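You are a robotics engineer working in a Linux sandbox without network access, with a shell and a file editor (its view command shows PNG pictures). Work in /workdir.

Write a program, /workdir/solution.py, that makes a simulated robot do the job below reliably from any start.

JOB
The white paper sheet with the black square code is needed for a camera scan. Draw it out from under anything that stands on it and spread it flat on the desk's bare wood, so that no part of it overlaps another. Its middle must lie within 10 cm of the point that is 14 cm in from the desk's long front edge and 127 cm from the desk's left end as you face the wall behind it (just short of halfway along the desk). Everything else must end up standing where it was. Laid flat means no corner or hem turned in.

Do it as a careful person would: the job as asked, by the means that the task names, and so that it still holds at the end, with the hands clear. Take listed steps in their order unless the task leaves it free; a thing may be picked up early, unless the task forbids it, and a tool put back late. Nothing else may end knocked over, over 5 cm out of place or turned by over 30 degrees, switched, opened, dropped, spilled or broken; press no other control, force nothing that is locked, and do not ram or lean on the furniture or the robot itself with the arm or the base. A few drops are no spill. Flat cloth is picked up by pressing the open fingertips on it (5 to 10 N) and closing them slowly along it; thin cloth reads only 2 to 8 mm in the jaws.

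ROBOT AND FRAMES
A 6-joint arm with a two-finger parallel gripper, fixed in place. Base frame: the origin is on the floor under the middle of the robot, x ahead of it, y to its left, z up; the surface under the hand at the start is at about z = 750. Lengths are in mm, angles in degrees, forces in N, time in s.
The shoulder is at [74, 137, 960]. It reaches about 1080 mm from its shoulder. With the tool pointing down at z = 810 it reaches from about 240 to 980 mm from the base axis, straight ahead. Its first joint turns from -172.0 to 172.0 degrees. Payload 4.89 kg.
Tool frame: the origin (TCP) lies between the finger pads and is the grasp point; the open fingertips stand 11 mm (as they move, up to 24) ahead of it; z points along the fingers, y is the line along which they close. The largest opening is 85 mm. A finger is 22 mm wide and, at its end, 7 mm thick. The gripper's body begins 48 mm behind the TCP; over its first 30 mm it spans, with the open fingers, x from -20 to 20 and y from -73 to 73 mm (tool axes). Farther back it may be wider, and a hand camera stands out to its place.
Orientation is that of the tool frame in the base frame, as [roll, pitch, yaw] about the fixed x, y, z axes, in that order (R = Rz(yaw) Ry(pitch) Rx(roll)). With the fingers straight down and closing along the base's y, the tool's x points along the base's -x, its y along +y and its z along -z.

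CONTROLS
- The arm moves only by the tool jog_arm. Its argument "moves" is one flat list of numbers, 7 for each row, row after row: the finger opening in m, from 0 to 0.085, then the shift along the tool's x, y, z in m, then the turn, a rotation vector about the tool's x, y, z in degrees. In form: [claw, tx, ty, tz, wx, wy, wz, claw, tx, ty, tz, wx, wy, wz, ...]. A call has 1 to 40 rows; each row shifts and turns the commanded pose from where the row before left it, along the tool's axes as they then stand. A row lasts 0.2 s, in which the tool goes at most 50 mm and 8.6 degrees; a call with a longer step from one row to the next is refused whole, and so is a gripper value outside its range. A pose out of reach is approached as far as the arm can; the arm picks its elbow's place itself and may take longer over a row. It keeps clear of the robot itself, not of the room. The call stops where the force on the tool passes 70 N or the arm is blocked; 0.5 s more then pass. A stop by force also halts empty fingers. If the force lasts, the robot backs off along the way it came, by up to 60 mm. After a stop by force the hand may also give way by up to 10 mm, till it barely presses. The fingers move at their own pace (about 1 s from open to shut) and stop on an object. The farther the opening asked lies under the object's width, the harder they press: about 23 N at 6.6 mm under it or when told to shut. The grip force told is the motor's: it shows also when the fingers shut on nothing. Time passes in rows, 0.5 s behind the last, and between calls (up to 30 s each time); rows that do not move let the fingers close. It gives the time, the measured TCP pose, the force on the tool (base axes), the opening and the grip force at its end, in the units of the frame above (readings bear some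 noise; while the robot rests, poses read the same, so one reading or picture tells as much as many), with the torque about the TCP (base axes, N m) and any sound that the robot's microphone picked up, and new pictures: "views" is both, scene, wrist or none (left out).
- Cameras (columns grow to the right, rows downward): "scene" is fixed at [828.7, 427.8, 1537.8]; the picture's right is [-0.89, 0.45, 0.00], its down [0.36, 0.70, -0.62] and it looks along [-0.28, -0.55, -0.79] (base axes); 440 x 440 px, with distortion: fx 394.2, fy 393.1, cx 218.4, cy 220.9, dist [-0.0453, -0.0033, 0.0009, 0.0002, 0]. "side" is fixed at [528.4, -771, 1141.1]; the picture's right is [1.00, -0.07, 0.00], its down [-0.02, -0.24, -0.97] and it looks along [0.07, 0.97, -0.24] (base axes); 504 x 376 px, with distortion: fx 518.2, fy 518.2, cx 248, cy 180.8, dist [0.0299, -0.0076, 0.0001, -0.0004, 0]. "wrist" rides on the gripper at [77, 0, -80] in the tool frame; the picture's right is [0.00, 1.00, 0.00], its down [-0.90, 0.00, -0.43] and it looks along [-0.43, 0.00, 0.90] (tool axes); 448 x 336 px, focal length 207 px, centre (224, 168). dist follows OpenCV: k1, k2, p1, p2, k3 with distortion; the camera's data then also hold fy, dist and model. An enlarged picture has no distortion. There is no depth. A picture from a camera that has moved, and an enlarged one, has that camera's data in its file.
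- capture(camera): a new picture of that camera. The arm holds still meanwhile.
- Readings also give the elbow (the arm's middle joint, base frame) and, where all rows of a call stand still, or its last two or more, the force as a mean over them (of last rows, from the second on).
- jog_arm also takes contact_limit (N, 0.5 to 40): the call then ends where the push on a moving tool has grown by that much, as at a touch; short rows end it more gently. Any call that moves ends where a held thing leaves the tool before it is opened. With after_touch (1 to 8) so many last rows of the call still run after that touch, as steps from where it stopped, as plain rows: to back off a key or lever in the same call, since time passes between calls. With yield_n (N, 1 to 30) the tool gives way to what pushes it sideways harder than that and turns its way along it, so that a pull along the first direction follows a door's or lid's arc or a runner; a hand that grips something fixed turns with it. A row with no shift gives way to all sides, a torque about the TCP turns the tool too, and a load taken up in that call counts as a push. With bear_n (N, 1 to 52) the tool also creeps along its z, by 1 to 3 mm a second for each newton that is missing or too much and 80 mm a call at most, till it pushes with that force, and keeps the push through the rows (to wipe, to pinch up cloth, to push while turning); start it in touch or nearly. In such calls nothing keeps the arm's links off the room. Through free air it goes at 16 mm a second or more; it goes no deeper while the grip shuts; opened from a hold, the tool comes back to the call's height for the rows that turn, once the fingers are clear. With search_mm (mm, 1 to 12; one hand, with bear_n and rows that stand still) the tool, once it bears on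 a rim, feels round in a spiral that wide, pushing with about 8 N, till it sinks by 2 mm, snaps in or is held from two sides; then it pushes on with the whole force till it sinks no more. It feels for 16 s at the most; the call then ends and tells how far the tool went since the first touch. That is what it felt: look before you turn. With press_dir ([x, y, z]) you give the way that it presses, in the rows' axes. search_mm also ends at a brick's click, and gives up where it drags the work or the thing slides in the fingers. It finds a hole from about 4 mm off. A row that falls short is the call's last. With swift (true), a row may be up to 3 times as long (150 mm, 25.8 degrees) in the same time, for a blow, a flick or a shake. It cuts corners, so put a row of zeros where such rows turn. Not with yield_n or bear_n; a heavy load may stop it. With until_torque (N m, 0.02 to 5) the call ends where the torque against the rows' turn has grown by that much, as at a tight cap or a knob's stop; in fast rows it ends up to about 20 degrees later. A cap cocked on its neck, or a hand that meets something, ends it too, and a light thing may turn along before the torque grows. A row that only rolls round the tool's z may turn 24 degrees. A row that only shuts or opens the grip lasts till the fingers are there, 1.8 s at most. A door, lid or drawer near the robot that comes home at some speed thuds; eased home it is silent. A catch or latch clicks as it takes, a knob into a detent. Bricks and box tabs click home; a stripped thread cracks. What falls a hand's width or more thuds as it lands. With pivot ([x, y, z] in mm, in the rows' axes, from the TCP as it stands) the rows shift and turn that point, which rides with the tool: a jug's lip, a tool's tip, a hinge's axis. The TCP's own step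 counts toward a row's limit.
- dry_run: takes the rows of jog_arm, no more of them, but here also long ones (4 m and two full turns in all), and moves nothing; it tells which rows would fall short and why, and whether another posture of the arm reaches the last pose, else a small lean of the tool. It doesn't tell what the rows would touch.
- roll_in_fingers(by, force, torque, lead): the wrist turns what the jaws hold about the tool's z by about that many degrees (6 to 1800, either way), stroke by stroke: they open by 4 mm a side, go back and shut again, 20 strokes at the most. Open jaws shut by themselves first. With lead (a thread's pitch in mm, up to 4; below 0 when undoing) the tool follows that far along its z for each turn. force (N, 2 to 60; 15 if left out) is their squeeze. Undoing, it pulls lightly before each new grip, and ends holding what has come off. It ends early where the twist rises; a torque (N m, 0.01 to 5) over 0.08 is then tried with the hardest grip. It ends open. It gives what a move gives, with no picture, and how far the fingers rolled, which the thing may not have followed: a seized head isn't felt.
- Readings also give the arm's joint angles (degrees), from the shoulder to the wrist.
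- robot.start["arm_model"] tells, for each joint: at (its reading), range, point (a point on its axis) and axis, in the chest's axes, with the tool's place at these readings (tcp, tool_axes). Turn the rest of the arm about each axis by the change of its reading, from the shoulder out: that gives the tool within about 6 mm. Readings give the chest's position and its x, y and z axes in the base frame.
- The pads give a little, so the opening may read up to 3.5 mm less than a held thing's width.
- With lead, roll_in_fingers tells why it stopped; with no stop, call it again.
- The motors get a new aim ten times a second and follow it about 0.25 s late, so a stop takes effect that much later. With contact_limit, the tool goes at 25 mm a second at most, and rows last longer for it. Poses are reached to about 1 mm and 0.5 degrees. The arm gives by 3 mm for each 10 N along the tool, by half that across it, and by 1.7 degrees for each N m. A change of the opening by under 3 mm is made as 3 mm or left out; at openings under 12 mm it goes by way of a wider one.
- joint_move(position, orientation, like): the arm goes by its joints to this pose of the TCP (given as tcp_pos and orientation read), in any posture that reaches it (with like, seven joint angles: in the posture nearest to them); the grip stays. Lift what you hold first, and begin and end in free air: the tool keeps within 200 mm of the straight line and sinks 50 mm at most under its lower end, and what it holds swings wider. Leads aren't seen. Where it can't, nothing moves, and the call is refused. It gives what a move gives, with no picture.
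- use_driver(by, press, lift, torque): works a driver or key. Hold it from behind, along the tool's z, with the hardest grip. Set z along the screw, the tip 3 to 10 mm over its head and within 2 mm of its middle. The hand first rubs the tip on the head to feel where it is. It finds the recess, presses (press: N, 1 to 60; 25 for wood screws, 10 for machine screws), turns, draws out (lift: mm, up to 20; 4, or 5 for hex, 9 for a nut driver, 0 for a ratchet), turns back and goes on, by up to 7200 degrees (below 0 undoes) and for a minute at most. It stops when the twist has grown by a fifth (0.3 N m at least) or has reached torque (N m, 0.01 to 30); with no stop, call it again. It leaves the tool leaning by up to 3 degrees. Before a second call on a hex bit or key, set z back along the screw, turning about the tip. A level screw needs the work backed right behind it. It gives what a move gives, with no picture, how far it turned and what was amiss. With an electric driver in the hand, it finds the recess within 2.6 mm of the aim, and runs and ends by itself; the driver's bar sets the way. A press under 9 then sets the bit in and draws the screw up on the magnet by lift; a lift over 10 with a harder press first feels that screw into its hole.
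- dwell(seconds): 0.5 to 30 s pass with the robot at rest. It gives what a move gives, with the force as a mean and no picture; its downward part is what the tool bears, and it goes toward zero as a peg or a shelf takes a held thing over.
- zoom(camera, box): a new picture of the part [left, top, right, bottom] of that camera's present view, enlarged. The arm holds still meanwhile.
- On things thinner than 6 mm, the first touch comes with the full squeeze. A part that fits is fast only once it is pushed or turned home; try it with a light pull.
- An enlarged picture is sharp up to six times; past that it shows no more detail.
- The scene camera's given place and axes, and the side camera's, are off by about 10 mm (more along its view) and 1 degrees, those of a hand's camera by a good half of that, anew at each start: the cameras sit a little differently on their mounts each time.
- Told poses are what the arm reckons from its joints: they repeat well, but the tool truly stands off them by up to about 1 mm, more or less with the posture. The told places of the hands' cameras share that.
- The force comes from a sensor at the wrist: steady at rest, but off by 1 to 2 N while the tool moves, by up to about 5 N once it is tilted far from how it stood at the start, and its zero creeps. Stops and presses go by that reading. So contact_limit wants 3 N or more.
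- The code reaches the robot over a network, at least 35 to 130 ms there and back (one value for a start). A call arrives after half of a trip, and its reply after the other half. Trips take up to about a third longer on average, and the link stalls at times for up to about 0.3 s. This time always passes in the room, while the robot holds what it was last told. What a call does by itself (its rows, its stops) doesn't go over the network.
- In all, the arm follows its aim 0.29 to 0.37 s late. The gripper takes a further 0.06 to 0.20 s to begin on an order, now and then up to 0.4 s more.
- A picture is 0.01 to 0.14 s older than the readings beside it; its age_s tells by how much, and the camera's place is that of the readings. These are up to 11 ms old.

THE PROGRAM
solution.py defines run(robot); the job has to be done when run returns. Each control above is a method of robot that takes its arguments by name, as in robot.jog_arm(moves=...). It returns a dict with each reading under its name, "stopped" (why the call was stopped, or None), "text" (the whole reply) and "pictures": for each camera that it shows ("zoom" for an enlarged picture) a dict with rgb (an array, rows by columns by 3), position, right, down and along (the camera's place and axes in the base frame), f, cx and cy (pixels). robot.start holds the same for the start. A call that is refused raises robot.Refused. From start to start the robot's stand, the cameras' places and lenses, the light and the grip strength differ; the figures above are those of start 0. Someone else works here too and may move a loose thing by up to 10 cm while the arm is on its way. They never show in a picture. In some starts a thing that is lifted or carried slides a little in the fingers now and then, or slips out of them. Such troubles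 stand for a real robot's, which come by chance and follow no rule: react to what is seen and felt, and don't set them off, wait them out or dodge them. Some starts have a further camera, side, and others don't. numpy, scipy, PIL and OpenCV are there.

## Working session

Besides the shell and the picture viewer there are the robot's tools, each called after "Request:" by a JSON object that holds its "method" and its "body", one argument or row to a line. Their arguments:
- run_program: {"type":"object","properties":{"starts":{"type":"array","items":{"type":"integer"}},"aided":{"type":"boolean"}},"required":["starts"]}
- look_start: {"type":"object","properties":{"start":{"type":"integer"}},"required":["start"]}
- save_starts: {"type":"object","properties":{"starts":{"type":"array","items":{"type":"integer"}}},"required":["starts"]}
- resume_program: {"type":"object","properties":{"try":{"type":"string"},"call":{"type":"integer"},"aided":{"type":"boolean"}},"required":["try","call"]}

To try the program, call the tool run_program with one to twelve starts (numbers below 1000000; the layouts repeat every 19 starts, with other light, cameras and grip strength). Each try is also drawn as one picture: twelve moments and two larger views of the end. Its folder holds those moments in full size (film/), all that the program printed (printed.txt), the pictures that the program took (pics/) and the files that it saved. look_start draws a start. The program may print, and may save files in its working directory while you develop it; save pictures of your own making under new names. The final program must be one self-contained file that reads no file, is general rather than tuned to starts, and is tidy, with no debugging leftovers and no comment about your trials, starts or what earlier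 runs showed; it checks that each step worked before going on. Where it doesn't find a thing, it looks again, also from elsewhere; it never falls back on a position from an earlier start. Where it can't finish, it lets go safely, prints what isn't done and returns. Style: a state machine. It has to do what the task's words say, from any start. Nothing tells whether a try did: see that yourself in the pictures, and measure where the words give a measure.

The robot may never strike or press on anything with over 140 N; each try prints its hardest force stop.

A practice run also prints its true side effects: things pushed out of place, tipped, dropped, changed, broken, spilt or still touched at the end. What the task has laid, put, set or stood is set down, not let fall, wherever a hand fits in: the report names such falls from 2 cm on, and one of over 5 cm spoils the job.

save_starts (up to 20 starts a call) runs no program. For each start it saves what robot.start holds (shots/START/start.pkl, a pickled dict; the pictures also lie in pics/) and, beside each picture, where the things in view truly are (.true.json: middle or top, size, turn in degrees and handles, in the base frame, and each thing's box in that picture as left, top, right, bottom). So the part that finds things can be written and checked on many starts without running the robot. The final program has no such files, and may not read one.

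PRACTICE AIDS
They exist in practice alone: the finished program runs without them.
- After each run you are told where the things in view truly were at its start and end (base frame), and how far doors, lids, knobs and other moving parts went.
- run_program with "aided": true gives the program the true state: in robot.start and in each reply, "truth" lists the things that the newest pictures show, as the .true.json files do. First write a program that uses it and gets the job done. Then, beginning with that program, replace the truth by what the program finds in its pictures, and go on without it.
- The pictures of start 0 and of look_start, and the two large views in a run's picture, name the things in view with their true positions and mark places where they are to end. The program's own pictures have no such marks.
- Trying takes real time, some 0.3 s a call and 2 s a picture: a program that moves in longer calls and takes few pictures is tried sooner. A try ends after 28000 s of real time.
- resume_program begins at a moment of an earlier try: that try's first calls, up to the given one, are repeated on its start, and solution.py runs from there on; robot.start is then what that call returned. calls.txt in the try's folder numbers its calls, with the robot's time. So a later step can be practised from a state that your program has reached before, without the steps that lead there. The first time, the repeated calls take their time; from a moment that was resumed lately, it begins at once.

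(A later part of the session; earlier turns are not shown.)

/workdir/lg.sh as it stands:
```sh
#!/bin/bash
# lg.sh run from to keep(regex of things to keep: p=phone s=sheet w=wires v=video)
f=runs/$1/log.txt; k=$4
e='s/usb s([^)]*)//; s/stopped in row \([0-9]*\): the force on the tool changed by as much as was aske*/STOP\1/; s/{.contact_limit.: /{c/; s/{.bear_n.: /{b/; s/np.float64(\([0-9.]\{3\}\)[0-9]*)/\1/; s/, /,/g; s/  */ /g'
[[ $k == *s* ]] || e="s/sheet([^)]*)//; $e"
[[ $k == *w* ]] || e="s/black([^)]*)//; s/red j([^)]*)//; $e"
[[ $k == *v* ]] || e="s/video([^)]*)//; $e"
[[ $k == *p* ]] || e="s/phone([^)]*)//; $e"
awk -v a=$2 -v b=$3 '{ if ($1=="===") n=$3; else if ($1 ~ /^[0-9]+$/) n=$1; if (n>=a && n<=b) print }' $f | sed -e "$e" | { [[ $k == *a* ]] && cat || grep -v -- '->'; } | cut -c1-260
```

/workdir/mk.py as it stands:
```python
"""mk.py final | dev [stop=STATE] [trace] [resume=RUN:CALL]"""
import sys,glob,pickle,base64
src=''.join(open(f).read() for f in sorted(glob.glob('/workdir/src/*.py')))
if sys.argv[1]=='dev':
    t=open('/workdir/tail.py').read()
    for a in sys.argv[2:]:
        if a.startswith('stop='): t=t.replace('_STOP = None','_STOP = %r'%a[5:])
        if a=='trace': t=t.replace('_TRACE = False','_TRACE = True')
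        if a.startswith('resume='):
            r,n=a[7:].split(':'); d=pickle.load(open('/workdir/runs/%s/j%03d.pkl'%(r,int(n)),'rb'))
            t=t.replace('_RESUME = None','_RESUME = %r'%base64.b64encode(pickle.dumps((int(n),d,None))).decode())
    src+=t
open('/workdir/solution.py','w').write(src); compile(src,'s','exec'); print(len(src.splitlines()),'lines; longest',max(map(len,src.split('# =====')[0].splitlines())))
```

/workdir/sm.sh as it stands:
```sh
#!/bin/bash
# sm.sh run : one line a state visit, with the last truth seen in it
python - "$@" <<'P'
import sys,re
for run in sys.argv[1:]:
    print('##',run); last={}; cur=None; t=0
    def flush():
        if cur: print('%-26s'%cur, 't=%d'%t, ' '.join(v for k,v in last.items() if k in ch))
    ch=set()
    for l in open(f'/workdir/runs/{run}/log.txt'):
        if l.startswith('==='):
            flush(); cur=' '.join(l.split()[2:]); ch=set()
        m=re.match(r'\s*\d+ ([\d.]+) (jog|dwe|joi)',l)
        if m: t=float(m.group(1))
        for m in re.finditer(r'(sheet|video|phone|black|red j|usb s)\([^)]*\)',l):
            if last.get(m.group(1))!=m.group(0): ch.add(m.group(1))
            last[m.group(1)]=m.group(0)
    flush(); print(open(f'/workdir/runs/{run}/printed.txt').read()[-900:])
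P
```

Request:
{"method": "resume_program", "body": {
  "try": "023_start1",
  "call": 87,
  "aided": true
}}

```text
start 1: the program ran to its end; ended at 446 s after 172 calls; force stops 0; side effects: none; picture: runs/032_start1/film.png
truly, at the start (base frame, mm): marker sheet middle [917.0, -37.0, 753.0], its own corners [[877.0, 140.0, 753.0], [763.0, -134.0, 753.0], [957.0, -215.0, 753.0], [1071.0, 60.0, 754.0]], 100% lying open; desk front strip top [600.0, -420.0, 750.0], turned -90.0 degrees
truly, at the end (base frame, mm): marker sheet middle [611.0, -130.0, 751.0], its own corners [[505.0, 17.0, 759.0], [507.0, -280.0, 750.0], [717.0, -278.0, 750.0], [714.0, 19.0, 751.0]], 100% lying open; desk front strip top [600.0, -420.0, 750.0], turned -90.0 degrees; lock nut middle [856.0, -206.0, 877.0], turned -90.0 degrees; aisle side propeller middle [850.0, -190.0, 870.0], turned -90.0 degrees; aisle side small motor middle [856.0, -206.0, 857.0], turned to -0.0 degrees (shut 0.0, open 360.0); phone middle [933.0, -73.0, 828.0], turned -93.0 degrees; inner whip aerial middle [964.0, 24.0, 874.0], turned to -0.3 degrees (shut 0.0, open 75.0); receiver power button middle [942.0, 4.0, 825.0], slid to -0.0 (shut 0.0, open 1.0); receiver search button middle [938.0, 3.0, 811.0], slid to -0.0 (shut 0.0, open 1.0); receiver band button middle [934.0, 3.0, 798.0], slid to -0.0 (shut 0.0, open 1.0); receiver channel button middle [929.0, 3.0, 784.0], slid to -0.0 (shut 0.0, open 1.0); outer whip aerial middle [962.0, 101.0, 877.0], turned to -0.3 degrees (shut 0.0, open 75.0); propeller nut middle [1034.0, -36.0, 911.0], turned -90.0 degrees; receiver record button middle [925.0, 3.0, 770.0], slid to -0.0 (shut 0.0, open 1.0); phone stand middle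 [968.0, -75.0, 784.0], turned to 44.0 degrees (shut 0.0, open 44.0); cream flight battery middle [984.0, -190.0, 881.0], turned -90.0 degrees
truly, parts that move: inner whip aerial turns from 0 (shut) to 75 (open) degrees: -0.1 at the start, -0.3 to -0.1 on the way, -0.3 at the end; receiver power button slides from 0 (shut) to 1 (open) mm: -0 at the start, -0 to -0 on the way, -0 at the end; receiver search button slides from 0 (shut) to 1 (open) mm: -0 at the start, -0 to -0 on the way, -0 at the end; receiver band button slides from 0 (shut) to 1 (open) mm: -0 at the start, -0 to -0 on the way, -0 at the end; receiver channel button slides from 0 (shut) to 1 (open) mm: -0 at the start, -0 to -0 on the way, -0 at the end; outer whip aerial turns from 0 (shut) to 75 (open) degrees: -0.1 at the start, -0.3 to -0.1 on the way, -0.3 at the end; receiver record button slides from 0 (shut) to 1 (open) mm: -0 at the start, -0 to -0 on the way, -0 at the end; aisle side small motor turns from 0 (shut) to 360 (open) degrees: -0 at the start, -0 to -0 on the way, -0 at the end
The phone has slipped or touched something; taking a new hold.
The phone has slipped or touched something; taking a new hold.
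Done: the sheet lies flat in its place and the other things are back where they were.
```

```bash
cd /workdir; ./sm.sh 032_start1; ls runs/032_start1 runs/032_start1/film
```

```text
## 032_start1
88 FIND_WIRES              t=155 sheet(785,-28,-24.5 top762 open1.0) video(810,81,793 y-1 t73) black(878,-18,754)
90 RETURN_WIRES            t=216 sheet(785,-28,-24.6 top762 open1.0) black(1005,-22,754) red j(1008,-24,754) usb s(843,195,758 y86 t90) phone(699,-375,825 y-3 t77)
121 RETURN_WIRES           t=219 
123 RETURN_RECEIVER        t=250 sheet(812,-30,-24.2 top762 open1.0) video(936,71,793 y1 t76)
137 RETURN_RECEIVER        t=252 sheet(811,-30,-24.1 top762 open1.0)
139 FREE_SHEET             t=269 sheet(720,-34,-26.6 top763 open1.0) video(856,61,793 y-16 t73)
148 RETURN_RECEIVER        t=291 sheet(721,-34,-26.7 top760 open1.0) video(938,60,793 y0 t73)
160 RETURN_RECEIVER        t=293 
162 FREE_SHEET             t=295 
164 LAY_SHEET              t=315 sheet(611,-130,0.5 top761 open1.0)
174 LAY_SHEET              t=318 
178 RETURN_PHONE           t=381 video(938,60,793 y1 t73) phone(930,-56,832 y-3 t76)
209 RETURN_PHONE           t=401 video(939,64,793 y2 t73) phone(931,-55,828 y-4 t76)
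224 RETURN_PHONE           t=430 video(939,65,793 y2 t73) phone(933,-72,828 y-3 t77)
245 RETURN_PHONE           t=431 phone(933,-73,828 y-3 t77)
247 RETURN_RECEIVER        t=439 
251 FREE_SHEET             t=441 
253 LAY_SHEET              t=444 
257 RETURN_PHONE           t=446 
The phone has slipped or touched something; taking a new hold.
The phone has slipped or touched something; taking a new hold.
Done: the sheet lies flat in its place and the other things are back where they were.

runs/032_start1:
calls.txt
film
film.png
j088.pkl
j090.pkl
j121.pkl
j123.pkl
j137.pkl
j139.pkl
j148.pkl
j160.pkl
j162.pkl
j164.pkl
j174.pkl
j178.pkl
j209.pkl
j224.pkl
j245.pkl
j247.pkl
j251.pkl
j253.pkl
j257.pkl
log.txt
pics
printed.txt
solution.py
v090.pkl
v092.pkl
v121.pkl
v123.pkl
v125.pkl
v139.pkl
v141.pkl
v150.pkl
v162.pkl
v164.pkl
v166.pkl
v176.pkl
v178.pkl
v180.pkl
v184.pkl
v186.pkl
v211.pkl
v213.pkl
v215.pkl
v226.pkl
v228.pkl
v230.pkl
v247.pkl
v251.pkl
v253.pkl
v255.pkl
v257.pkl
v259.pkl

runs/032_start1/film:
00_152s.png
01_171s.png
02_193s.png
03_205s.png
04_229s.png
05_256s.png
06_284s.png
07_317s.png
08_356s.png
09_375s.png
10_417s.png
11_446s.png
```

View /workdir/runs/032_start1/film.png

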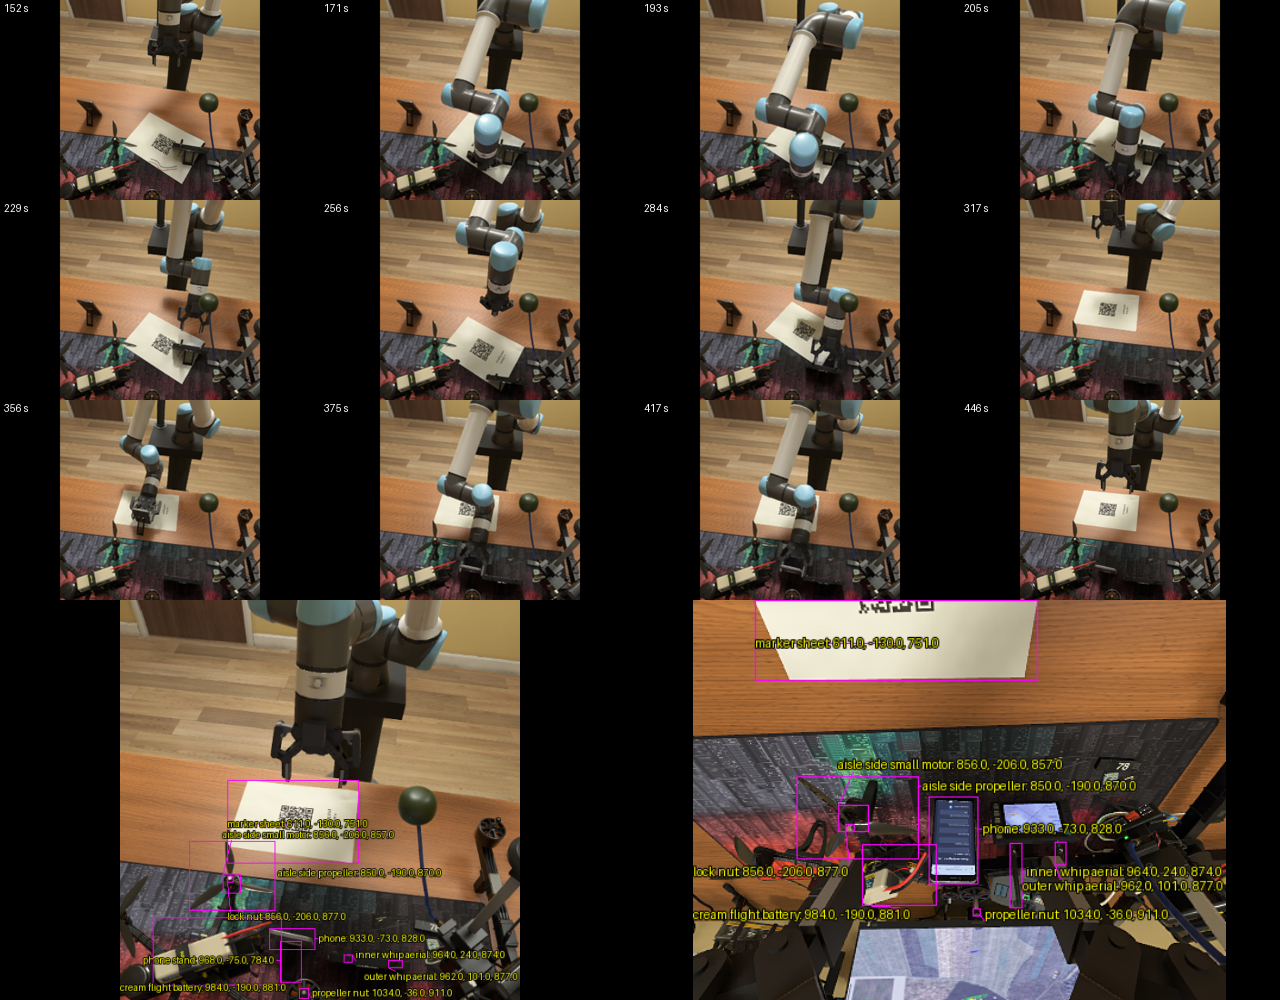

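```bash
cd /workdir; ./lg.sh 023_start1 60 88 sv | cut -c1-230; echo; ./lg.sh 023_start3 66 88 sv | cut -c1-230
```

```text
 60 zoom sheet(917,-37,-22.6 top754 open1.0) 
=== call 60 DRAW_SHEET
 61 107.1 jog [620.1,-181.1,1004.7] [179.5,-60.1,0.1] F [-1.2,-1.2,3.1] op 85.2 0.1 
 62 110.8 joi [480.4,-180.9,1053.7] [179.8,0.1,179.9] F [0.1,0.1,0.1] op 85.2 0.1 
 63 112.8 jog [712.5,-63.5,1030.5] [-179.7,16.7,-172.1] F [0.1,-0.3,1.2] op 85.2 0.1 
 64 zoom sheet(917,-37,-22.6 top754 open1.0) video(938,72,793 y1 t73)
 65 114.4 jog [681.4,-1.2,905.2] [179.8,37.8,179.7] F [-0.3,-0.8,2.3] op 0.0 16.0 
 66 116.3 jog [802.0,93.9,815.5] [179.7,38.0,179.7] F [-0.5,-0.7,2.5] op 0.0 29.7 
 67 118.0 jog [890.7,98.6,797.2] [-179.8,38.4,-179.9] F [-0.4,-0.5,1.7] op 0.0 29.6 
 68 119.9 jog [890.3,98.8,779.6] [-179.8,38.5,180.0] F [-0.3,-0.5,3.5] op 0.0 29.9 {c3.5} STOP7 sheet(917,-37,-22.6 top754 open1.0) video(938,72,793 y1 t73) 
 69 121.2 jog [890.3,98.8,779.1] [-179.8,39.1,-179.9] F [-3.2,-0.8,19.5] op 0.0 30.5 {b20.0} sheet(917,-37,-22.6 top754 open1.0) video(938,72,793 y1 t73) 
 70 123.7 jog [872.1,101.0,778.6] [-179.6,39.1,-179.7] F [13.2,-3.8,19.3] op 0.0 29.9 {b20.0} sheet(903,-36,-21.9 top763 open1.0) video(923,75,793 y2 t73) 
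 71 126.6 jog [840.6,107.6,778.8] [179.5,37.7,179.6] F [9.0,-3.5,19.5] op 0.0 29.9 {b20.0} sheet(870,-28,-21.9 top756 open1.0) video(890,82,793 y1 t73) 
 72 128.9 jog [817.1,108.4,778.8] [179.9,37.7,-179.7] F [9.3,0.0,19.4] op 0.0 29.7 {b20.0} sheet(855,-26,-18.2 top757 open1.0) video(868,85,793 y5 t73) 
 73 131.3 jog [793.7,104.4,778.7] [179.9,38.2,180.0] F [9.2,1.0,19.8] op 0.0 29.9 {b20.0} sheet(840,-26,-14.8 top763 open1.0) video(846,84,793 y8 t73) 
 74 133.8 jog [777.5,120.1,778.7] [-179.4,37.9,180.0] F [4.9,-8.6,20.1] op 0.0 29.6 {b20.0} sheet(809,-16,-20.9 top761 open1.0) video(828,94,793 y2 t73) 
 75 135.1 jog [774.5,122.9,799.5] [-179.7,36.6,-179.7] F [-0.2,-0.8,1.8] op 0.0 29.5 
 76 136.8 jog [684.4,23.5,903.7] [-179.9,38.1,179.8] F [-0.4,-0.3,2.0] op 0.0 29.9 
=== call 76 DRAW_SHEET
 77 138.4 jog [600.5,-43.8,1031.1] [179.7,17.1,-172.6] F [0.0,-0.2,0.5] op 84.9 0.0 
 78 zoom sheet(808,-14,-21.2 top763 open1.0) video(826,96,793 y2 t73)
 79 140.3 jog [719.7,-2.6,913.2] [-179.9,-0.3,-178.3] F [0.5,0.3,0.1] op 0.0 29.7 
 80 142.3 jog [751.4,7.0,794.2] [-179.9,-0.2,-178.3] F [0.5,0.3,-0.5] op 0.0 30.1 
 81 144.4 jog [751.3,7.1,775.0] [-179.9,-0.1,-178.3] F [0.2,0.3,0.5] op 0.0 29.6 {c3.5} STOP7 sheet(807,-14,-21.1 top764 open1.0) video(826,96,793 y2 t73) 
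 82 145.7 jog [751.5,7.0,774.8] [-179.9,0.0,-178.3] F [-3.4,0.8,13.2] op 0.0 29.5 {b12.0} sheet(808,-14,-21.0 top763 open1.0) video(826,96,793 y2 t73) 
 83 147.8 jog [729.2,-3.3,774.7] [-180.0,0.6,178.6] F [4.2,2.7,12.1] op 0.0 29.8 {b12.0} sheet(785,-28,-24.5 top763 open1.0) video(810,81,793 y-1 t73) 
 84 149.0 jog [726.8,-3.9,798.6] [-179.9,0.0,178.5] F [0.3,0.3,-0.5] op 0.0 29.8 
 85 150.7 jog [706.9,-14.0,974.4] [-180.0,0.1,178.5] F [0.1,0.2,-0.3] op 0.0 29.5 
=== call 85 DRAW_SHEET
 86 152.3 jog [579.2,-55.4,1030.4] [179.8,17.0,-172.7] F [0.1,0.0,0.8] op 84.9 0.0 
 87 zoom sheet(785,-28,-24.5 top762 open1.0) video(810,81,793 y-1 t73) 
=== call 87 FIND_WIRES
 88 154.7 jog [852.1,-18.3,979.9] [-179.9,-12.1,-160.8] F [0.2,0.7,-1.2] op 84.9 0.0 

 66 119.2 jog [801.4,193.4,812.7] [180.0,38.0,179.9] F [0.2,0.1,1.0] op 0.0 36.7 
 67 121.0 jog [891.6,198.1,796.3] [-180.0,37.9,-179.6] F [-0.3,0.4,1.2] op 0.0 36.5 
 68 122.9 jog [891.5,197.8,779.4] [180.0,38.0,-179.6] F [0.3,0.4,2.3] op 0.0 36.5 {c3.5} STOP7 sheet(917,62,-22.6 top754 open1.0) video(938,172,793 y1 t73) 
 69 124.3 jog [891.4,197.8,778.9] [179.9,38.6,-179.6] F [-2.8,0.3,17.7] op 0.0 35.9 {b20.0} sheet(917,62,-22.6 top754 open1.0) video(939,172,793 y1 t73) 
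 70 126.9 jog [872.7,200.8,778.8] [-180.0,39.2,179.9] F [15.3,-3.0,19.2] op 0.0 36.1 {b20.0} sheet(901,65,-22.0 top763 open1.0) video(921,175,793 y1 t73) 
 71 129.9 jog [840.7,206.2,778.7] [179.8,37.8,179.8] F [10.3,-2.4,19.4] op 0.0 36.6 {b20.0} sheet(869,71,-21.2 top757 open1.0) video(889,181,793 y2 t73) 
 72 132.2 jog [816.7,206.9,778.9] [-179.9,37.7,-179.6] F [9.8,0.4,19.6] op 0.0 35.9 {b20.0} sheet(859,75,-15.3 top754 open1.0) video(867,187,793 y8 t73) 
 73 134.8 jog [791.1,203.0,778.9] [179.9,38.1,179.9] F [10.3,2.0,21.1] op 0.0 35.9 {b20.0} sheet(850,77,-8.1 top754 open1.0) video(844,188,793 y14 t73) 
 74 137.3 jog [775.7,218.8,778.9] [-179.5,37.8,-180.0] F [6.8,-8.0,20.0] op 0.0 36.5 {b20.0} sheet(824,88,-13.1 top757 open1.0) video(827,200,793 y10 t73) 
 75 138.7 jog [773.5,222.3,798.6] [179.9,36.3,-179.8] F [0.2,0.9,0.5] op 0.0 36.0 
 76 140.5 jog [683.7,123.0,902.1] [-180.0,38.0,-179.9] F [0.2,0.8,1.0] op 0.0 36.4 
=== call 76 DRAW_SHEET
 77 142.2 jog [595.9,55.2,1030.2] [-179.7,17.2,-172.3] F [0.4,0.8,0.2] op 85.1 0.1 
 78 zoom sheet(821,90,-13.3 top753 open1.0) video(825,201,793 y9 t73) 
 79 144.2 jog [722.1,57.9,912.2] [179.7,-0.1,-174.3] F [-0.7,0.2,0.1] op 0.0 36.6 
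 80 146.6 jog [751.7,66.9,793.1] [-179.9,-0.3,-174.7] F [-0.5,0.1,0.2] op 0.0 36.5 
 81 148.7 jog [752.2,66.9,775.0] [180.0,-0.3,-174.6] F [-0.2,0.1,1.0] op 0.0 36.3 {c3.5} STOP7 sheet(821,90,-13.3 top754 open1.0) video(825,201,793 y9 t73) 
 82 150.0 jog [752.1,67.0,774.8] [-179.9,0.0,-174.6] F [-1.1,-0.2,13.1] op 0.0 35.9 {b12.0} sheet(821,90,-13.4 top754 open1.0) video(825,201,793 y9 t73) 
 83 153.0 jog [711.2,62.2,774.5] [179.8,0.3,174.7] F [4.6,1.4,12.4] op 0.0 36.1 {b12.0} sheet(784,72,-24.1 top754 open1.0) video(808,181,793 y-1 t73) 
 84 154.4 jog [708.5,61.8,799.2] [-179.9,-0.1,174.7] F [-0.1,0.1,-0.6] op 0.0 36.8 
 85 156.1 jog [688.6,51.9,972.6] [-179.9,0.0,174.7] F [-0.3,0.2,-0.5] op 0.0 36.2 
=== call 85 DRAW_SHEET
 86 157.7 jog [576.6,42.9,1029.2] [-180.0,17.2,-172.5] F [-0.1,0.7,0.4] op 85.1 0.0 
 87 zoom sheet(783,72,-24.1 top754 open1.0) video(808,181,793 y-1 t73) 
=== call 87 FIND_WIRES
 88 160.2 jog [850.7,84.0,977.6] [179.7,-12.7,-158.3] F [-0.8,-0.2,0.2] op 85.1 0.0 
```

```bash
cd /workdir; cat show.py; python show.py /tmp/a.png 2 1.4 032_start1:176,178,257,166
```

```text
"""show.py out cols scale run:n ..."""
import sys,pickle,numpy as np,cv2
from PIL import Image
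out,cols,sc=sys.argv[1],int(sys.argv[2]),float(sys.argv[3]); ims=[]
for a in sys.argv[4:]:
    r,ns=a.split(':')
    for n in ns.split(','):
        p=pickle.load(open(f'/workdir/runs/{r}/v{int(n):03d}.pkl','rb')); im=cv2.resize(np.array(p['rgb']),None,fx=sc,fy=sc,interpolation=cv2.INTER_CUBIC)
        cv2.putText(im,f'{r[-7:]}:{n}',(5,15),0,0.5,(255,255,0),1); ims.append(im)
h=max(i.shape[0] for i in ims); w=max(i.shape[1] for i in ims); rows=(len(ims)+cols-1)//cols
o=np.zeros((rows*h,cols*w,3),np.uint8)
for k,i in enumerate(ims): o[k//cols*h:k//cols*h+i.shape[0],k%cols*w:k%cols*w+i.shape[1]]=i
Image.fromarray(o).save(out); print(o.shape)
(940, 1254, 3)
```

View /tmp/a.png

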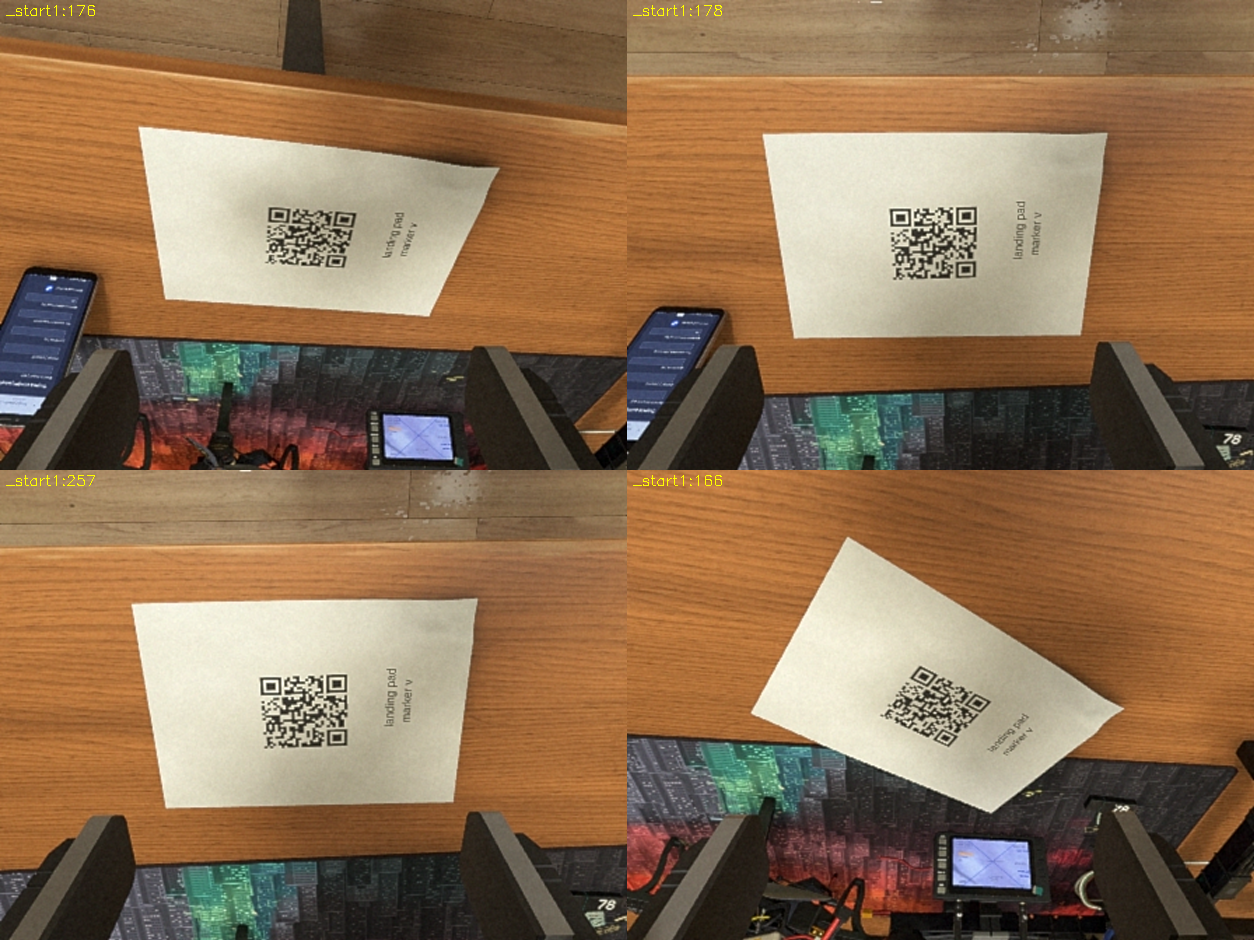

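```bash
cd /workdir; python - <<'P'
import pickle,glob
p=pickle.load(open('runs/032_start1/v178.pkl','rb'))
for t in p['truth']:
    if t['name']=='marker sheet': print(t)
for f in sorted(glob.glob('runs/023_start1/v0[6-9]*.pkl'))+sorted(glob.glob('runs/032_start1/v*.pkl')):
    p=pickle.load(open(f,'rb'))
    for t in p['truth']:
        if t['name']=='marker sheet': print(f[-22:],[c[2] for c in t['own_corners']],t['top_z'])
P
ls runs/023_start1/pics | sed -n 1,60p | tr '\n' ' '
```

```text
{'name': 'marker sheet', 'centre': [611.0, -130.0, 751.0], 'corners': [[717.0, -278.0, 750.0], [714.0, 19.0, 751.0], [505.0, 17.0, 759.0], [507.0, -280.0, 750.0]], 'top_z': 761.0, 'own_corners': [[505.0, 17.0, 759.0], [507.0, -280.0, 750.0], [717.0, -278.0, 750.0], [714.0, 19.0, 751.0]], 'lies_open': 1.0}
ns/023_start1/v060.pkl [753.0, 753.0, 753.0, 754.0] 754.0
ns/023_start1/v064.pkl [753.0, 753.0, 753.0, 754.0] 754.0
ns/023_start1/v078.pkl [763.0, 750.0, 753.0, 753.0] 763.0
ns/023_start1/v087.pkl [762.0, 750.0, 753.0, 753.0] 762.0
ns/023_start1/v089.pkl [762.0, 750.0, 753.0, 753.0] 762.0
ns/023_start1/v091.pkl [762.0, 750.0, 753.0, 753.0] 762.0
ns/023_start1/v093.pkl [762.0, 750.0, 753.0, 753.0] 762.0
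ns/023_start1/v095.pkl [762.0, 750.0, 753.0, 753.0] 762.0
ns/032_start1/v090.pkl [762.0, 750.0, 753.0, 753.0] 762.0
ns/032_start1/v092.pkl [762.0, 750.0, 753.0, 753.0] 762.0
ns/032_start1/v121.pkl [762.0, 750.0, 753.0, 753.0] 762.0
ns/032_start1/v123.pkl [762.0, 750.0, 753.0, 753.0] 762.0
ns/032_start1/v125.pkl [762.0, 750.0, 753.0, 753.0] 762.0
ns/032_start1/v139.pkl [761.0, 750.0, 753.0, 753.0] 762.0
ns/032_start1/v141.pkl [761.0, 750.0, 753.0, 753.0] 762.0
ns/032_start1/v150.pkl [757.0, 750.0, 750.0, 753.0] 760.0
ns/032_start1/v162.pkl [757.0, 750.0, 750.0, 753.0] 760.0
ns/032_start1/v164.pkl [757.0, 750.0, 750.0, 753.0] 760.0
ns/032_start1/v166.pkl [757.0, 750.0, 750.0, 753.0] 760.0
ns/032_start1/v176.pkl [759.0, 750.0, 750.0, 751.0] 761.0
ns/032_start1/v178.pkl [759.0, 750.0, 750.0, 751.0] 761.0
ns/032_start1/v180.pkl [759.0, 750.0, 750.0, 751.0] 761.0
ns/032_start1/v184.pkl [759.0, 750.0, 750.0, 751.0] 761.0
ns/032_start1/v186.pkl [759.0, 750.0, 750.0, 751.0] 761.0
ns/032_start1/v211.pkl [759.0, 750.0, 750.0, 751.0] 761.0
ns/032_start1/v213.pkl [759.0, 750.0, 750.0, 751.0] 761.0
ns/032_start1/v215.pkl [759.0, 750.0, 750.0, 751.0] 761.0
ns/032_start1/v226.pkl [759.0, 750.0, 750.0, 751.0] 761.0
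ns/032_start1/v228.pkl [759.0, 750.0, 750.0, 751.0] 761.0
ns/032_start1/v230.pkl [759.0, 750.0, 750.0, 751.0] 761.0
ns/032_start1/v247.pkl [759.0, 750.0, 750.0, 751.0] 761.0
ns/032_start1/v251.pkl [759.0, 750.0, 750.0, 751.0] 761.0
ns/032_start1/v253.pkl [759.0, 750.0, 750.0, 751.0] 761.0
ns/032_start1/v255.pkl [759.0, 750.0, 750.0, 751.0] 761.0
ns/032_start1/v257.pkl [759.0, 750.0, 750.0, 751.0] 761.0
ns/032_start1/v259.pkl [759.0, 750.0, 750.0, 751.0] 761.0
000_scene.json 000_scene.png 000_side.json 000_side.png 000_wrist.json 000_wrist.png 002_wrist.json 002_wrist.png 006_zoom.json 006_zoom.png 011_zoom.json 011_zoom.png 013_zoom.json 013_zoom.png 016_zoom.json 016_zoom.png 018_zoom.json 018_zoom.png 021_wrist.json 021_wrist.png 023_zoom.json 023_zoom.png 026_zoom.json 026_zoom.png 028_zoom.json 028_zoom.png 030_zoom.json 030_zoom.png 033_zoom.json 033_zoom.png 038_zoom.json 038_zoom.png 040_zoom.json 040_zoom.png 041_wrist.json 041_wrist.png 045_wrist.json 045_wrist.png 047_wrist.json 047_wrist.png 050_wrist.json 050_wrist.png 053_wrist.json 053_wrist.png 055_wrist.json 055_wrist.png 058_wrist.json 058_wrist.png 061_wrist.json 061_wrist.png 063_wrist.json 063_wrist.png 066_wrist.json 066_wrist.png 069_wrist.json 069_wrist.png 075_zoom.json 075_zoom.png 080_zoom.json 080_zoom.png 
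```

```bash
cd /workdir; ls runs/023_start1/pics | grep png | sed -n 28,60p | tr '\n' ' '; grep -n "" runs/023_start1/calls.txt | sed -n 60,90p | cut -c1-110; cat tile.py
```

```text
069_wrist.png 075_zoom.png 080_zoom.png 085_wrist.png 086_wrist.png 087_wrist.png 088_wrist.png 090_wrist.png 091_wrist.png 092_wrist.png 097_zoom.png 101_wrist.png 102_wrist.png 103_wrist.png 108_zoom.png 110_zoom.png 112_zoom.png 114_zoom.png 117_zoom.png 119_wrist.png 121_wrist.png 122_wrist.png 128_zoom.png 130_zoom.png 132_zoom.png 135_zoom.png 138_wrist.png 139_wrist.png 145_zoom.png 147_zoom.png 150_zoom.png 152_wrist.png 154_wrist.png 60:60 104.5 s zoom
61:61 107.1 s jog_arm
62:62 110.8 s joint_move
63:63 112.8 s jog_arm
64:64 112.9 s zoom
65:65 114.4 s jog_arm
66:66 116.3 s jog_arm
67:67 118.0 s jog_arm
68:68 119.9 s jog_arm
69:69 121.2 s jog_arm
70:70 123.7 s jog_arm
71:71 126.6 s jog_arm
72:72 128.9 s jog_arm
73:73 131.3 s jog_arm
74:74 133.8 s jog_arm
75:75 135.1 s jog_arm
76:76 136.8 s jog_arm
77:77 138.4 s jog_arm
78:78 138.5 s zoom
79:79 140.3 s jog_arm
80:80 142.3 s jog_arm
81:81 144.4 s jog_arm
82:82 145.7 s jog_arm
83:83 147.8 s jog_arm
84:84 149.0 s jog_arm
85:85 150.7 s jog_arm
86:86 152.3 s jog_arm
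87:87 152.3 s zoom
88:88 154.7 s jog_arm
89:89 154.7 s zoom
90:90 155.7 s jog_arm
import sys,cv2,numpy as np
out,cols,scale=sys.argv[1],int(sys.argv[2]),float(sys.argv[3]);fs=sys.argv[4:]
ims=[cv2.resize(cv2.imread(f),None,fx=scale,fy=scale,interpolation=cv2.INTER_CUBIC if scale>1 else cv2.INTER_AREA) for f in fs]
h=max(a.shape[0] for a in ims);w=max(a.shape[1] for a in ims)
M=np.zeros((h*((len(ims)+cols-1)//cols),w*cols,3),np.uint8)
for k,a in enumerate(ims):
    cv2.putText(a,'/'.join(fs[k].split('/')[-1:])[:-4],(3,14),0,0.5,(255,0,255),1)
    M[k//cols*h:k//cols*h+a.shape[0],k%cols*w:k%cols*w+a.shape[1]]=a
cv2.imwrite(out,M);print(M.shape)
```

```bash
cd /workdir; d=runs/023_start1/pics; python tile.py /tmp/a.png 3 1.0 $d/085_wrist.png $d/086_wrist.png $d/087_wrist.png $d/088_wrist.png $d/090_wrist.png $d/091_wrist.png $d/092_wrist.png $d/097_zoom.png $d/108_zoom.png
```

```text
(1008, 1344, 3)
```

View /tmp/a.png

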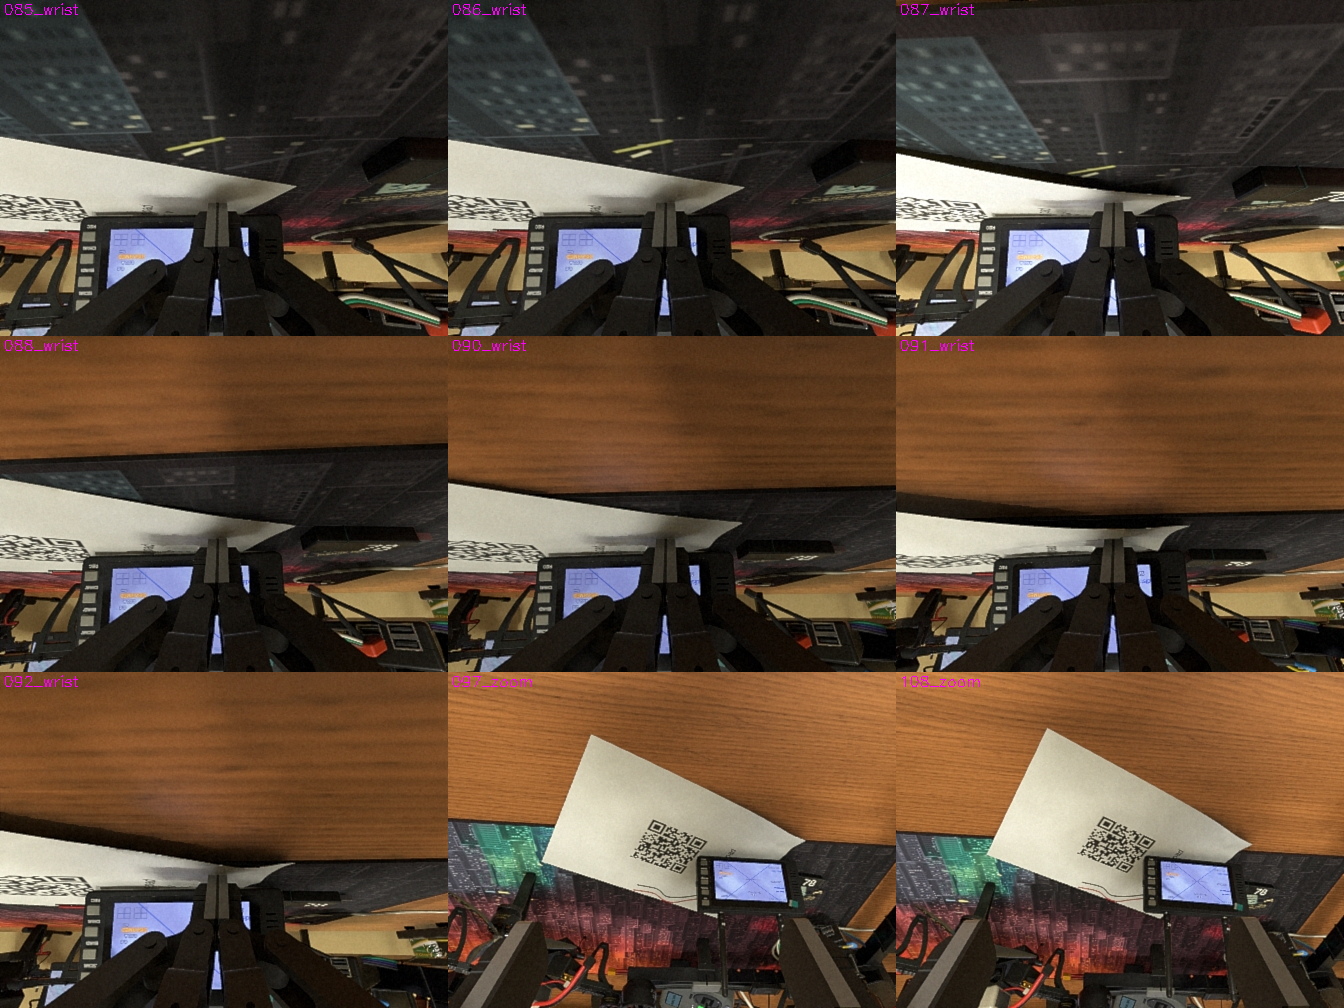

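```bash
cd /workdir; cat ex.py; cat e1.py | head -60; ls runs; grep -l "bear_n" runs/*/log.txt | tr '\n' ' '
```

```text
"""ex.py resume=RUN:CALL file : builds solution.py = program + dev wrapper whose job.run is replaced by experiment(job) from file"""
import sys,subprocess
subprocess.run(['python','mk.py','dev']+[a for a in sys.argv[1:] if not a.endswith('.py')],check=True)
s=open('solution.py').read().replace("    job.run()\n","    experiment(job)\n")
s+='''
def snap(job, cam='wrist', box=None):
    r = job.hand.robot
    return r.capture(camera=cam) if box is None else r.zoom(camera=cam, box=box)
def scene_box(job, p, half=37):
    pic = job.hand.robot._r.capture(camera='scene')['pictures']['scene'] if not hasattr(job,'_sc') else job._sc
    if not hasattr(job,'_sc'): job.hand.robot.n += 1
    job._sc = pic
    u, v = View(pic, np.zeros(6)).pixels(np.array(p, float))
    return [int(u-half), int(v-half), int(u+half), int(v+half)]
'''+open([a for a in sys.argv[1:] if a.endswith('.py')][0]).read()
open('solution.py','w').write(s); compile(s,'s','exec')
def experiment(job):
    hand = job.hand
    job.find_wires()
    end = min((job.home[w] for w in job.wires), key=job.depth)
    start = min((job.seen[w] for w in job.wires), key=job.depth)
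    _log('start', start, 'end', end)
    def looks():
        for eye, off, zoom in (((-220, -10, 320), -65, 2.6), ((-200, -10, 290), -15, 3.8)):
            hand.look(job.near(end, eye), job.near(end, (off, 0)), zoom)
    looks()
    job.sweep(start, end)
    looks()
    _pk.dump(_dump(job), open('j%03d.pkl' % hand.robot.n, 'wb'))
002_start1
003_start0
004_start10
004_start5
004_start7
004_start8
005_start0
006_start0
007_start0
008_start0
009_start0
010_start0
011_start0
012_start0
013_start0
014_start0
015_start0
016_start0
017_start0
018_start0
019_start0
019_start1
019_start11
019_start12
019_start13
019_start15
019_start18
019_start2
019_start3
019_start4
019_start6
019_start9
020_start0
021_start0
022_start1
023_start1
023_start3
024_start3
025_start3
026_start1
027_start3
028_start3
029_start3
030_start1
031_start3
032_start1
runs/023_start1/log.txt runs/023_start3/log.txt runs/025_start3/log.txt runs/026_start1/log.txt runs/028_start3/log.txt runs/029_start3/log.txt runs/030_start1/log.txt runs/031_start3/log.txt runs/032_start1/log.txt 
```

```bash
cd /workdir; for r in 005 006 007 008 009 010 011 012 013 014; do echo "## $r"; grep -n "bear_n\|bear" runs/${r}_start0/solution.py | tail -4 | cut -c1-170; done; grep -h "sheet" runs/00[5-9]_start0/printed.txt | cut -c1-200 | head -60
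```

```text
## 005
78:    r = a.grip(50, 3, bear_n=8, views='both'); tru(r)
80:        r = a.jog(a.rows(a.p + [-25, 0, 0], a.R, step=5), bear_n=8, views='both'); a.log(); tru(r)
## 006
78:    r = a.grip(50, 3, bear_n=7); 
79:    r = a.jog([[c/1000,0,0,0,0,0,0] for c in np.linspace(50,0,14)]+[[0]*7]*2, bear_n=7, views='both'); a.claw=0; a.log('pinch'); tru(r)
## 007
## 008
78:    r = a.grip(0, 4, bear_n=15, views='wrist'); tru(r)
80:        r = a.jog(a.rows(a.p + d, a.R, step=3), bear_n=15, views='both'); a.log(); tru(r)
## 009
## 010
84:        r = a.grip(50, 4, bear_n=F)
85:        r = a.jog(a.rows(a.p + [-12, 0, 0], a.R, step=2), bear_n=F, views='wrist'); a.log(); tru(r, N)
## 011
83:    r = a.grip(0, 4, bear_n=22)
85:        r = a.jog(a.rows(a.p + [-28, 0, 0], a.R, step=3), bear_n=22, views='wrist'); a.log(); tru(r, N)
88:    r = a.grip(70, 4, bear_n=20)
90:        r = a.jog(a.rows(a.p + [-27, 0, 0], a.R, step=3), bear_n=20, views='wrist'); a.log(); tru(r, N)
## 012
82:    a.grip(0, 3, bear_n=F)
84:        r = a.jog(a.rows(a.p + [*d, 0], a.R, step=3), bear_n=F, views='wrist'); a.log(); tru(r, N)
## 013
92:    a.grip(50, 3, bear_n=3)
96:        r = a.jog(a.rows(p,R,step=4,turn=2), bear_n=3, views='wrist'); a.log(); tru(r,N); print(p)
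## 014
   T marker sheet {'centre': [917.0, 62.0, 753.0], 'top_z': 754.0, 'own_corners': [[877.0, 240.0, 753.0], [763.0, -34.0, 753.0], [957.0, -115.0, 753.0], [1071.0, 159.0, 754.0]], 'lies_open': 1.0}
   T marker sheet {'centre': [916.0, 63.0, 753.0], 'top_z': 753.0, 'own_corners': [[876.0, 240.0, 753.0], [761.0, -34.0, 753.0], [955.0, -115.0, 753.0], [1070.0, 159.0, 753.0]], 'lies_open': 1.0}
   T marker sheet {'centre': [915.0, 63.0, 753.0], 'top_z': 753.0, 'own_corners': [[876.0, 241.0, 753.0], [761.0, -33.0, 753.0], [954.0, -114.0, 753.0], [1070.0, 159.0, 753.0]], 'lies_open': 1.0}
   T marker sheet {'centre': [915.0, 63.0, 753.0], 'top_z': 753.0, 'own_corners': [[876.0, 241.0, 753.0], [761.0, -33.0, 753.0], [954.0, -114.0, 753.0], [1070.0, 159.0, 753.0]], 'lies_open': 1.0}
   T marker sheet {'centre': [915.0, 63.0, 753.0], 'top_z': 753.0, 'own_corners': [[876.0, 241.0, 753.0], [761.0, -33.0, 753.0], [954.0, -114.0, 753.0], [1070.0, 159.0, 753.0]], 'lies_open': 1.0}
   T marker sheet {'centre': [915.0, 63.0, 753.0], 'top_z': 753.0, 'own_corners': [[876.0, 241.0, 753.0], [761.0, -33.0, 753.0], [954.0, -114.0, 753.0], [1070.0, 159.0, 753.0]], 'lies_open': 1.0}
   T marker sheet {'centre': [915.0, 63.0, 753.0], 'top_z': 753.0, 'own_corners': [[876.0, 241.0, 753.0], [761.0, -33.0, 753.0], [954.0, -114.0, 753.0], [1070.0, 159.0, 753.0]], 'lies_open': 1.0}
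   T marker sheet {'centre': [916.0, 66.0, 757.0], 'top_z': 792.0, 'own_corners': [[874.0, 237.0, 753.0], [782.0, 4.0, 791.0], [944.0, -109.0, 753.0], [1069.0, 158.0, 754.0]], 'lies_open': 0.93}
   T marker sheet {'centre': [896.0, 61.0, 758.0], 'top_z': 790.0, 'own_corners': [[858.0, 233.0, 753.0], [759.0, 2.0, 789.0], [918.0, -114.0, 753.0], [1051.0, 149.0, 753.0]], 'lies_open': 0.93}
   T marker sheet {'centre': [876.0, 59.0, 761.0], 'top_z': 800.0, 'own_corners': [[844.0, 231.0, 753.0], [737.0, -1.0, 784.0], [903.0, -105.0, 772.0], [1034.0, 139.0, 753.0]], 'lies_open': 0.91}
   T marker sheet {'centre': [857.0, 56.0, 762.0], 'top_z': 808.0, 'own_corners': [[832.0, 228.0, 753.0], [717.0, -1.0, 785.0], [882.0, -102.0, 777.0], [1017.0, 129.0, 753.0]], 'lies_open': 0.89}
   T marker sheet {'centre': [836.0, 51.0, 761.0], 'top_z': 794.0, 'own_corners': [[817.0, 225.0, 753.0], [700.0, 2.0, 792.0], [841.0, -121.0, 784.0], [999.0, 120.0, 753.0]], 'lies_open': 0.9}
   T marker sheet {'centre': [817.0, 49.0, 761.0], 'top_z': 798.0, 'own_corners': [[803.0, 222.0, 753.0], [682.0, 2.0, 794.0], [817.0, -122.0, 789.0], [982.0, 112.0, 753.0]], 'lies_open': 0.9}
   T marker sheet {'centre': [817.0, 45.0, 759.0], 'top_z': 783.0, 'own_corners': [[803.0, 222.0, 753.0], [667.0, -7.0, 783.0], [821.0, -133.0, 769.0], [982.0, 112.0, 753.0]], 'lies_open': 0.96}
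{'name': 'marker sheet', 'centre': [917.0, 63.0, 753.0], 'corners': [[1071.0, 159.0, 754.0], [877.0, 240.0, 753.0], [763.0, -34.0, 753.0], [957.0, -115.0, 753.0]], 'top_z': 754.0, 'own_corners': [[877
   T marker sheet {'centre': [917.0, 62.0, 753.0], 'top_z': 754.0, 'own_corners': [[877.0, 240.0, 753.0], [763.0, -34.0, 750.0], [957.0, -115.0, 753.0], [1071.0, 159.0, 753.0]], 'lies_open': 1.0}
   T marker sheet {'centre': [912.0, 67.0, 753.0], 'top_z': 754.0, 'own_corners': [[880.0, 246.0, 753.0], [755.0, -24.0, 750.0], [944.0, -112.0, 753.0], [1070.0, 157.0, 753.0]], 'lies_open': 1.0}
   T marker sheet {'centre': [906.0, 72.0, 753.0], 'top_z': 753.0, 'own_corners': [[882.0, 252.0, 753.0], [744.0, -11.0, 750.0], [929.0, -108.0, 753.0], [1068.0, 155.0, 753.0]], 'lies_open': 1.0}
   T marker sheet {'centre': [900.0, 72.0, 753.0], 'top_z': 754.0, 'own_corners': [[880.0, 253.0, 753.0], [736.0, -7.0, 750.0], [920.0, -108.0, 753.0], [1064.0, 151.0, 753.0]], 'lies_open': 1.0}
   T marker sheet {'centre': [900.0, 72.0, 753.0], 'top_z': 755.0, 'own_corners': [[880.0, 253.0, 753.0], [737.0, -7.0, 751.0], [920.0, -108.0, 753.0], [1064.0, 151.0, 753.0]], 'lies_open': 1.0}
   T marker sheet {'centre': [900.0, 72.0, 753.0], 'top_z': 755.0, 'own_corners': [[880.0, 253.0, 753.0], [737.0, -7.0, 751.0], [920.0, -108.0, 753.0], [1064.0, 151.0, 753.0]], 'lies_open': 1.0}
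   T marker sheet {'centre': [900.0, 72.0, 753.0], 'top_z': 755.0, 'own_corners': [[880.0, 253.0, 753.0], [737.0, -7.0, 751.0], [920.0, -108.0, 753.0], [1064.0, 151.0, 753.0]], 'lies_open': 1.0}
   T marker sheet {'centre': [917.0, 63.0, 753.0], 'top_z': 754.0, 'own_corners': [[877.0, 240.0, 753.0], [763.0, -34.0, 753.0], [957.0, -115.0, 753.0], [1071.0, 159.0, 754.0]], 'lies_open': 1.0}
   T marker sheet {'centre': [917.0, 63.0, 753.0], 'top_z': 754.0, 'own_corners': [[877.0, 240.0, 753.0], [763.0, -34.0, 753.0], [957.0, -115.0, 753.0], [1071.0, 159.0, 754.0]], 'lies_open': 1.0}
   T marker sheet {'centre': [917.0, 63.0, 753.0], 'top_z': 754.0, 'own_corners': [[877.0, 240.0, 753.0], [763.0, -34.0, 753.0], [957.0, -115.0, 753.0], [1071.0, 159.0, 754.0]], 'lies_open': 1.0}
   T marker sheet {'centre': [917.0, 63.0, 753.0], 'top_z': 754.0, 'own_corners': [[877.0, 240.0, 753.0], [763.0, -34.0, 753.0], [957.0, -115.0, 753.0], [1071.0, 159.0, 754.0]], 'lies_open': 1.0}
   T marker sheet {'centre': [917.0, 62.0, 753.0], 'top_z': 754.0, 'own_corners': [[877.0, 240.0, 753.0], [763.0, -34.0, 753.0], [957.0, -115.0, 753.0], [1071.0, 159.0, 754.0]], 'lies_open': 1.0}
   T marker sheet {'centre': [917.0, 62.0, 753.0], 'top_z': 754.0, 'own_corners': [[877.0, 240.0, 753.0], [763.0, -34.0, 753.0], [957.0, -115.0, 753.0], [1071.0, 159.0, 754.0]], 'lies_open': 1.0}
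   T marker sheet {'centre': [917.0, 62.0, 753.0], 'top_z': 754.0, 'own_corners': [[877.0, 240.0, 753.0], [763.0, -34.0, 753.0], [957.0, -115.0, 753.0], [1071.0, 159.0, 754.0]], 'lies_open': 1.0}
   T marker sheet {'centre': [917.0, 62.0, 753.0], 'top_z': 754.0, 'own_corners': [[877.0, 240.0, 753.0], [763.0, -34.0, 753.0], [957.0, -115.0, 753.0], [1071.0, 159.0, 754.0]], 'lies_open': 1.0}
```

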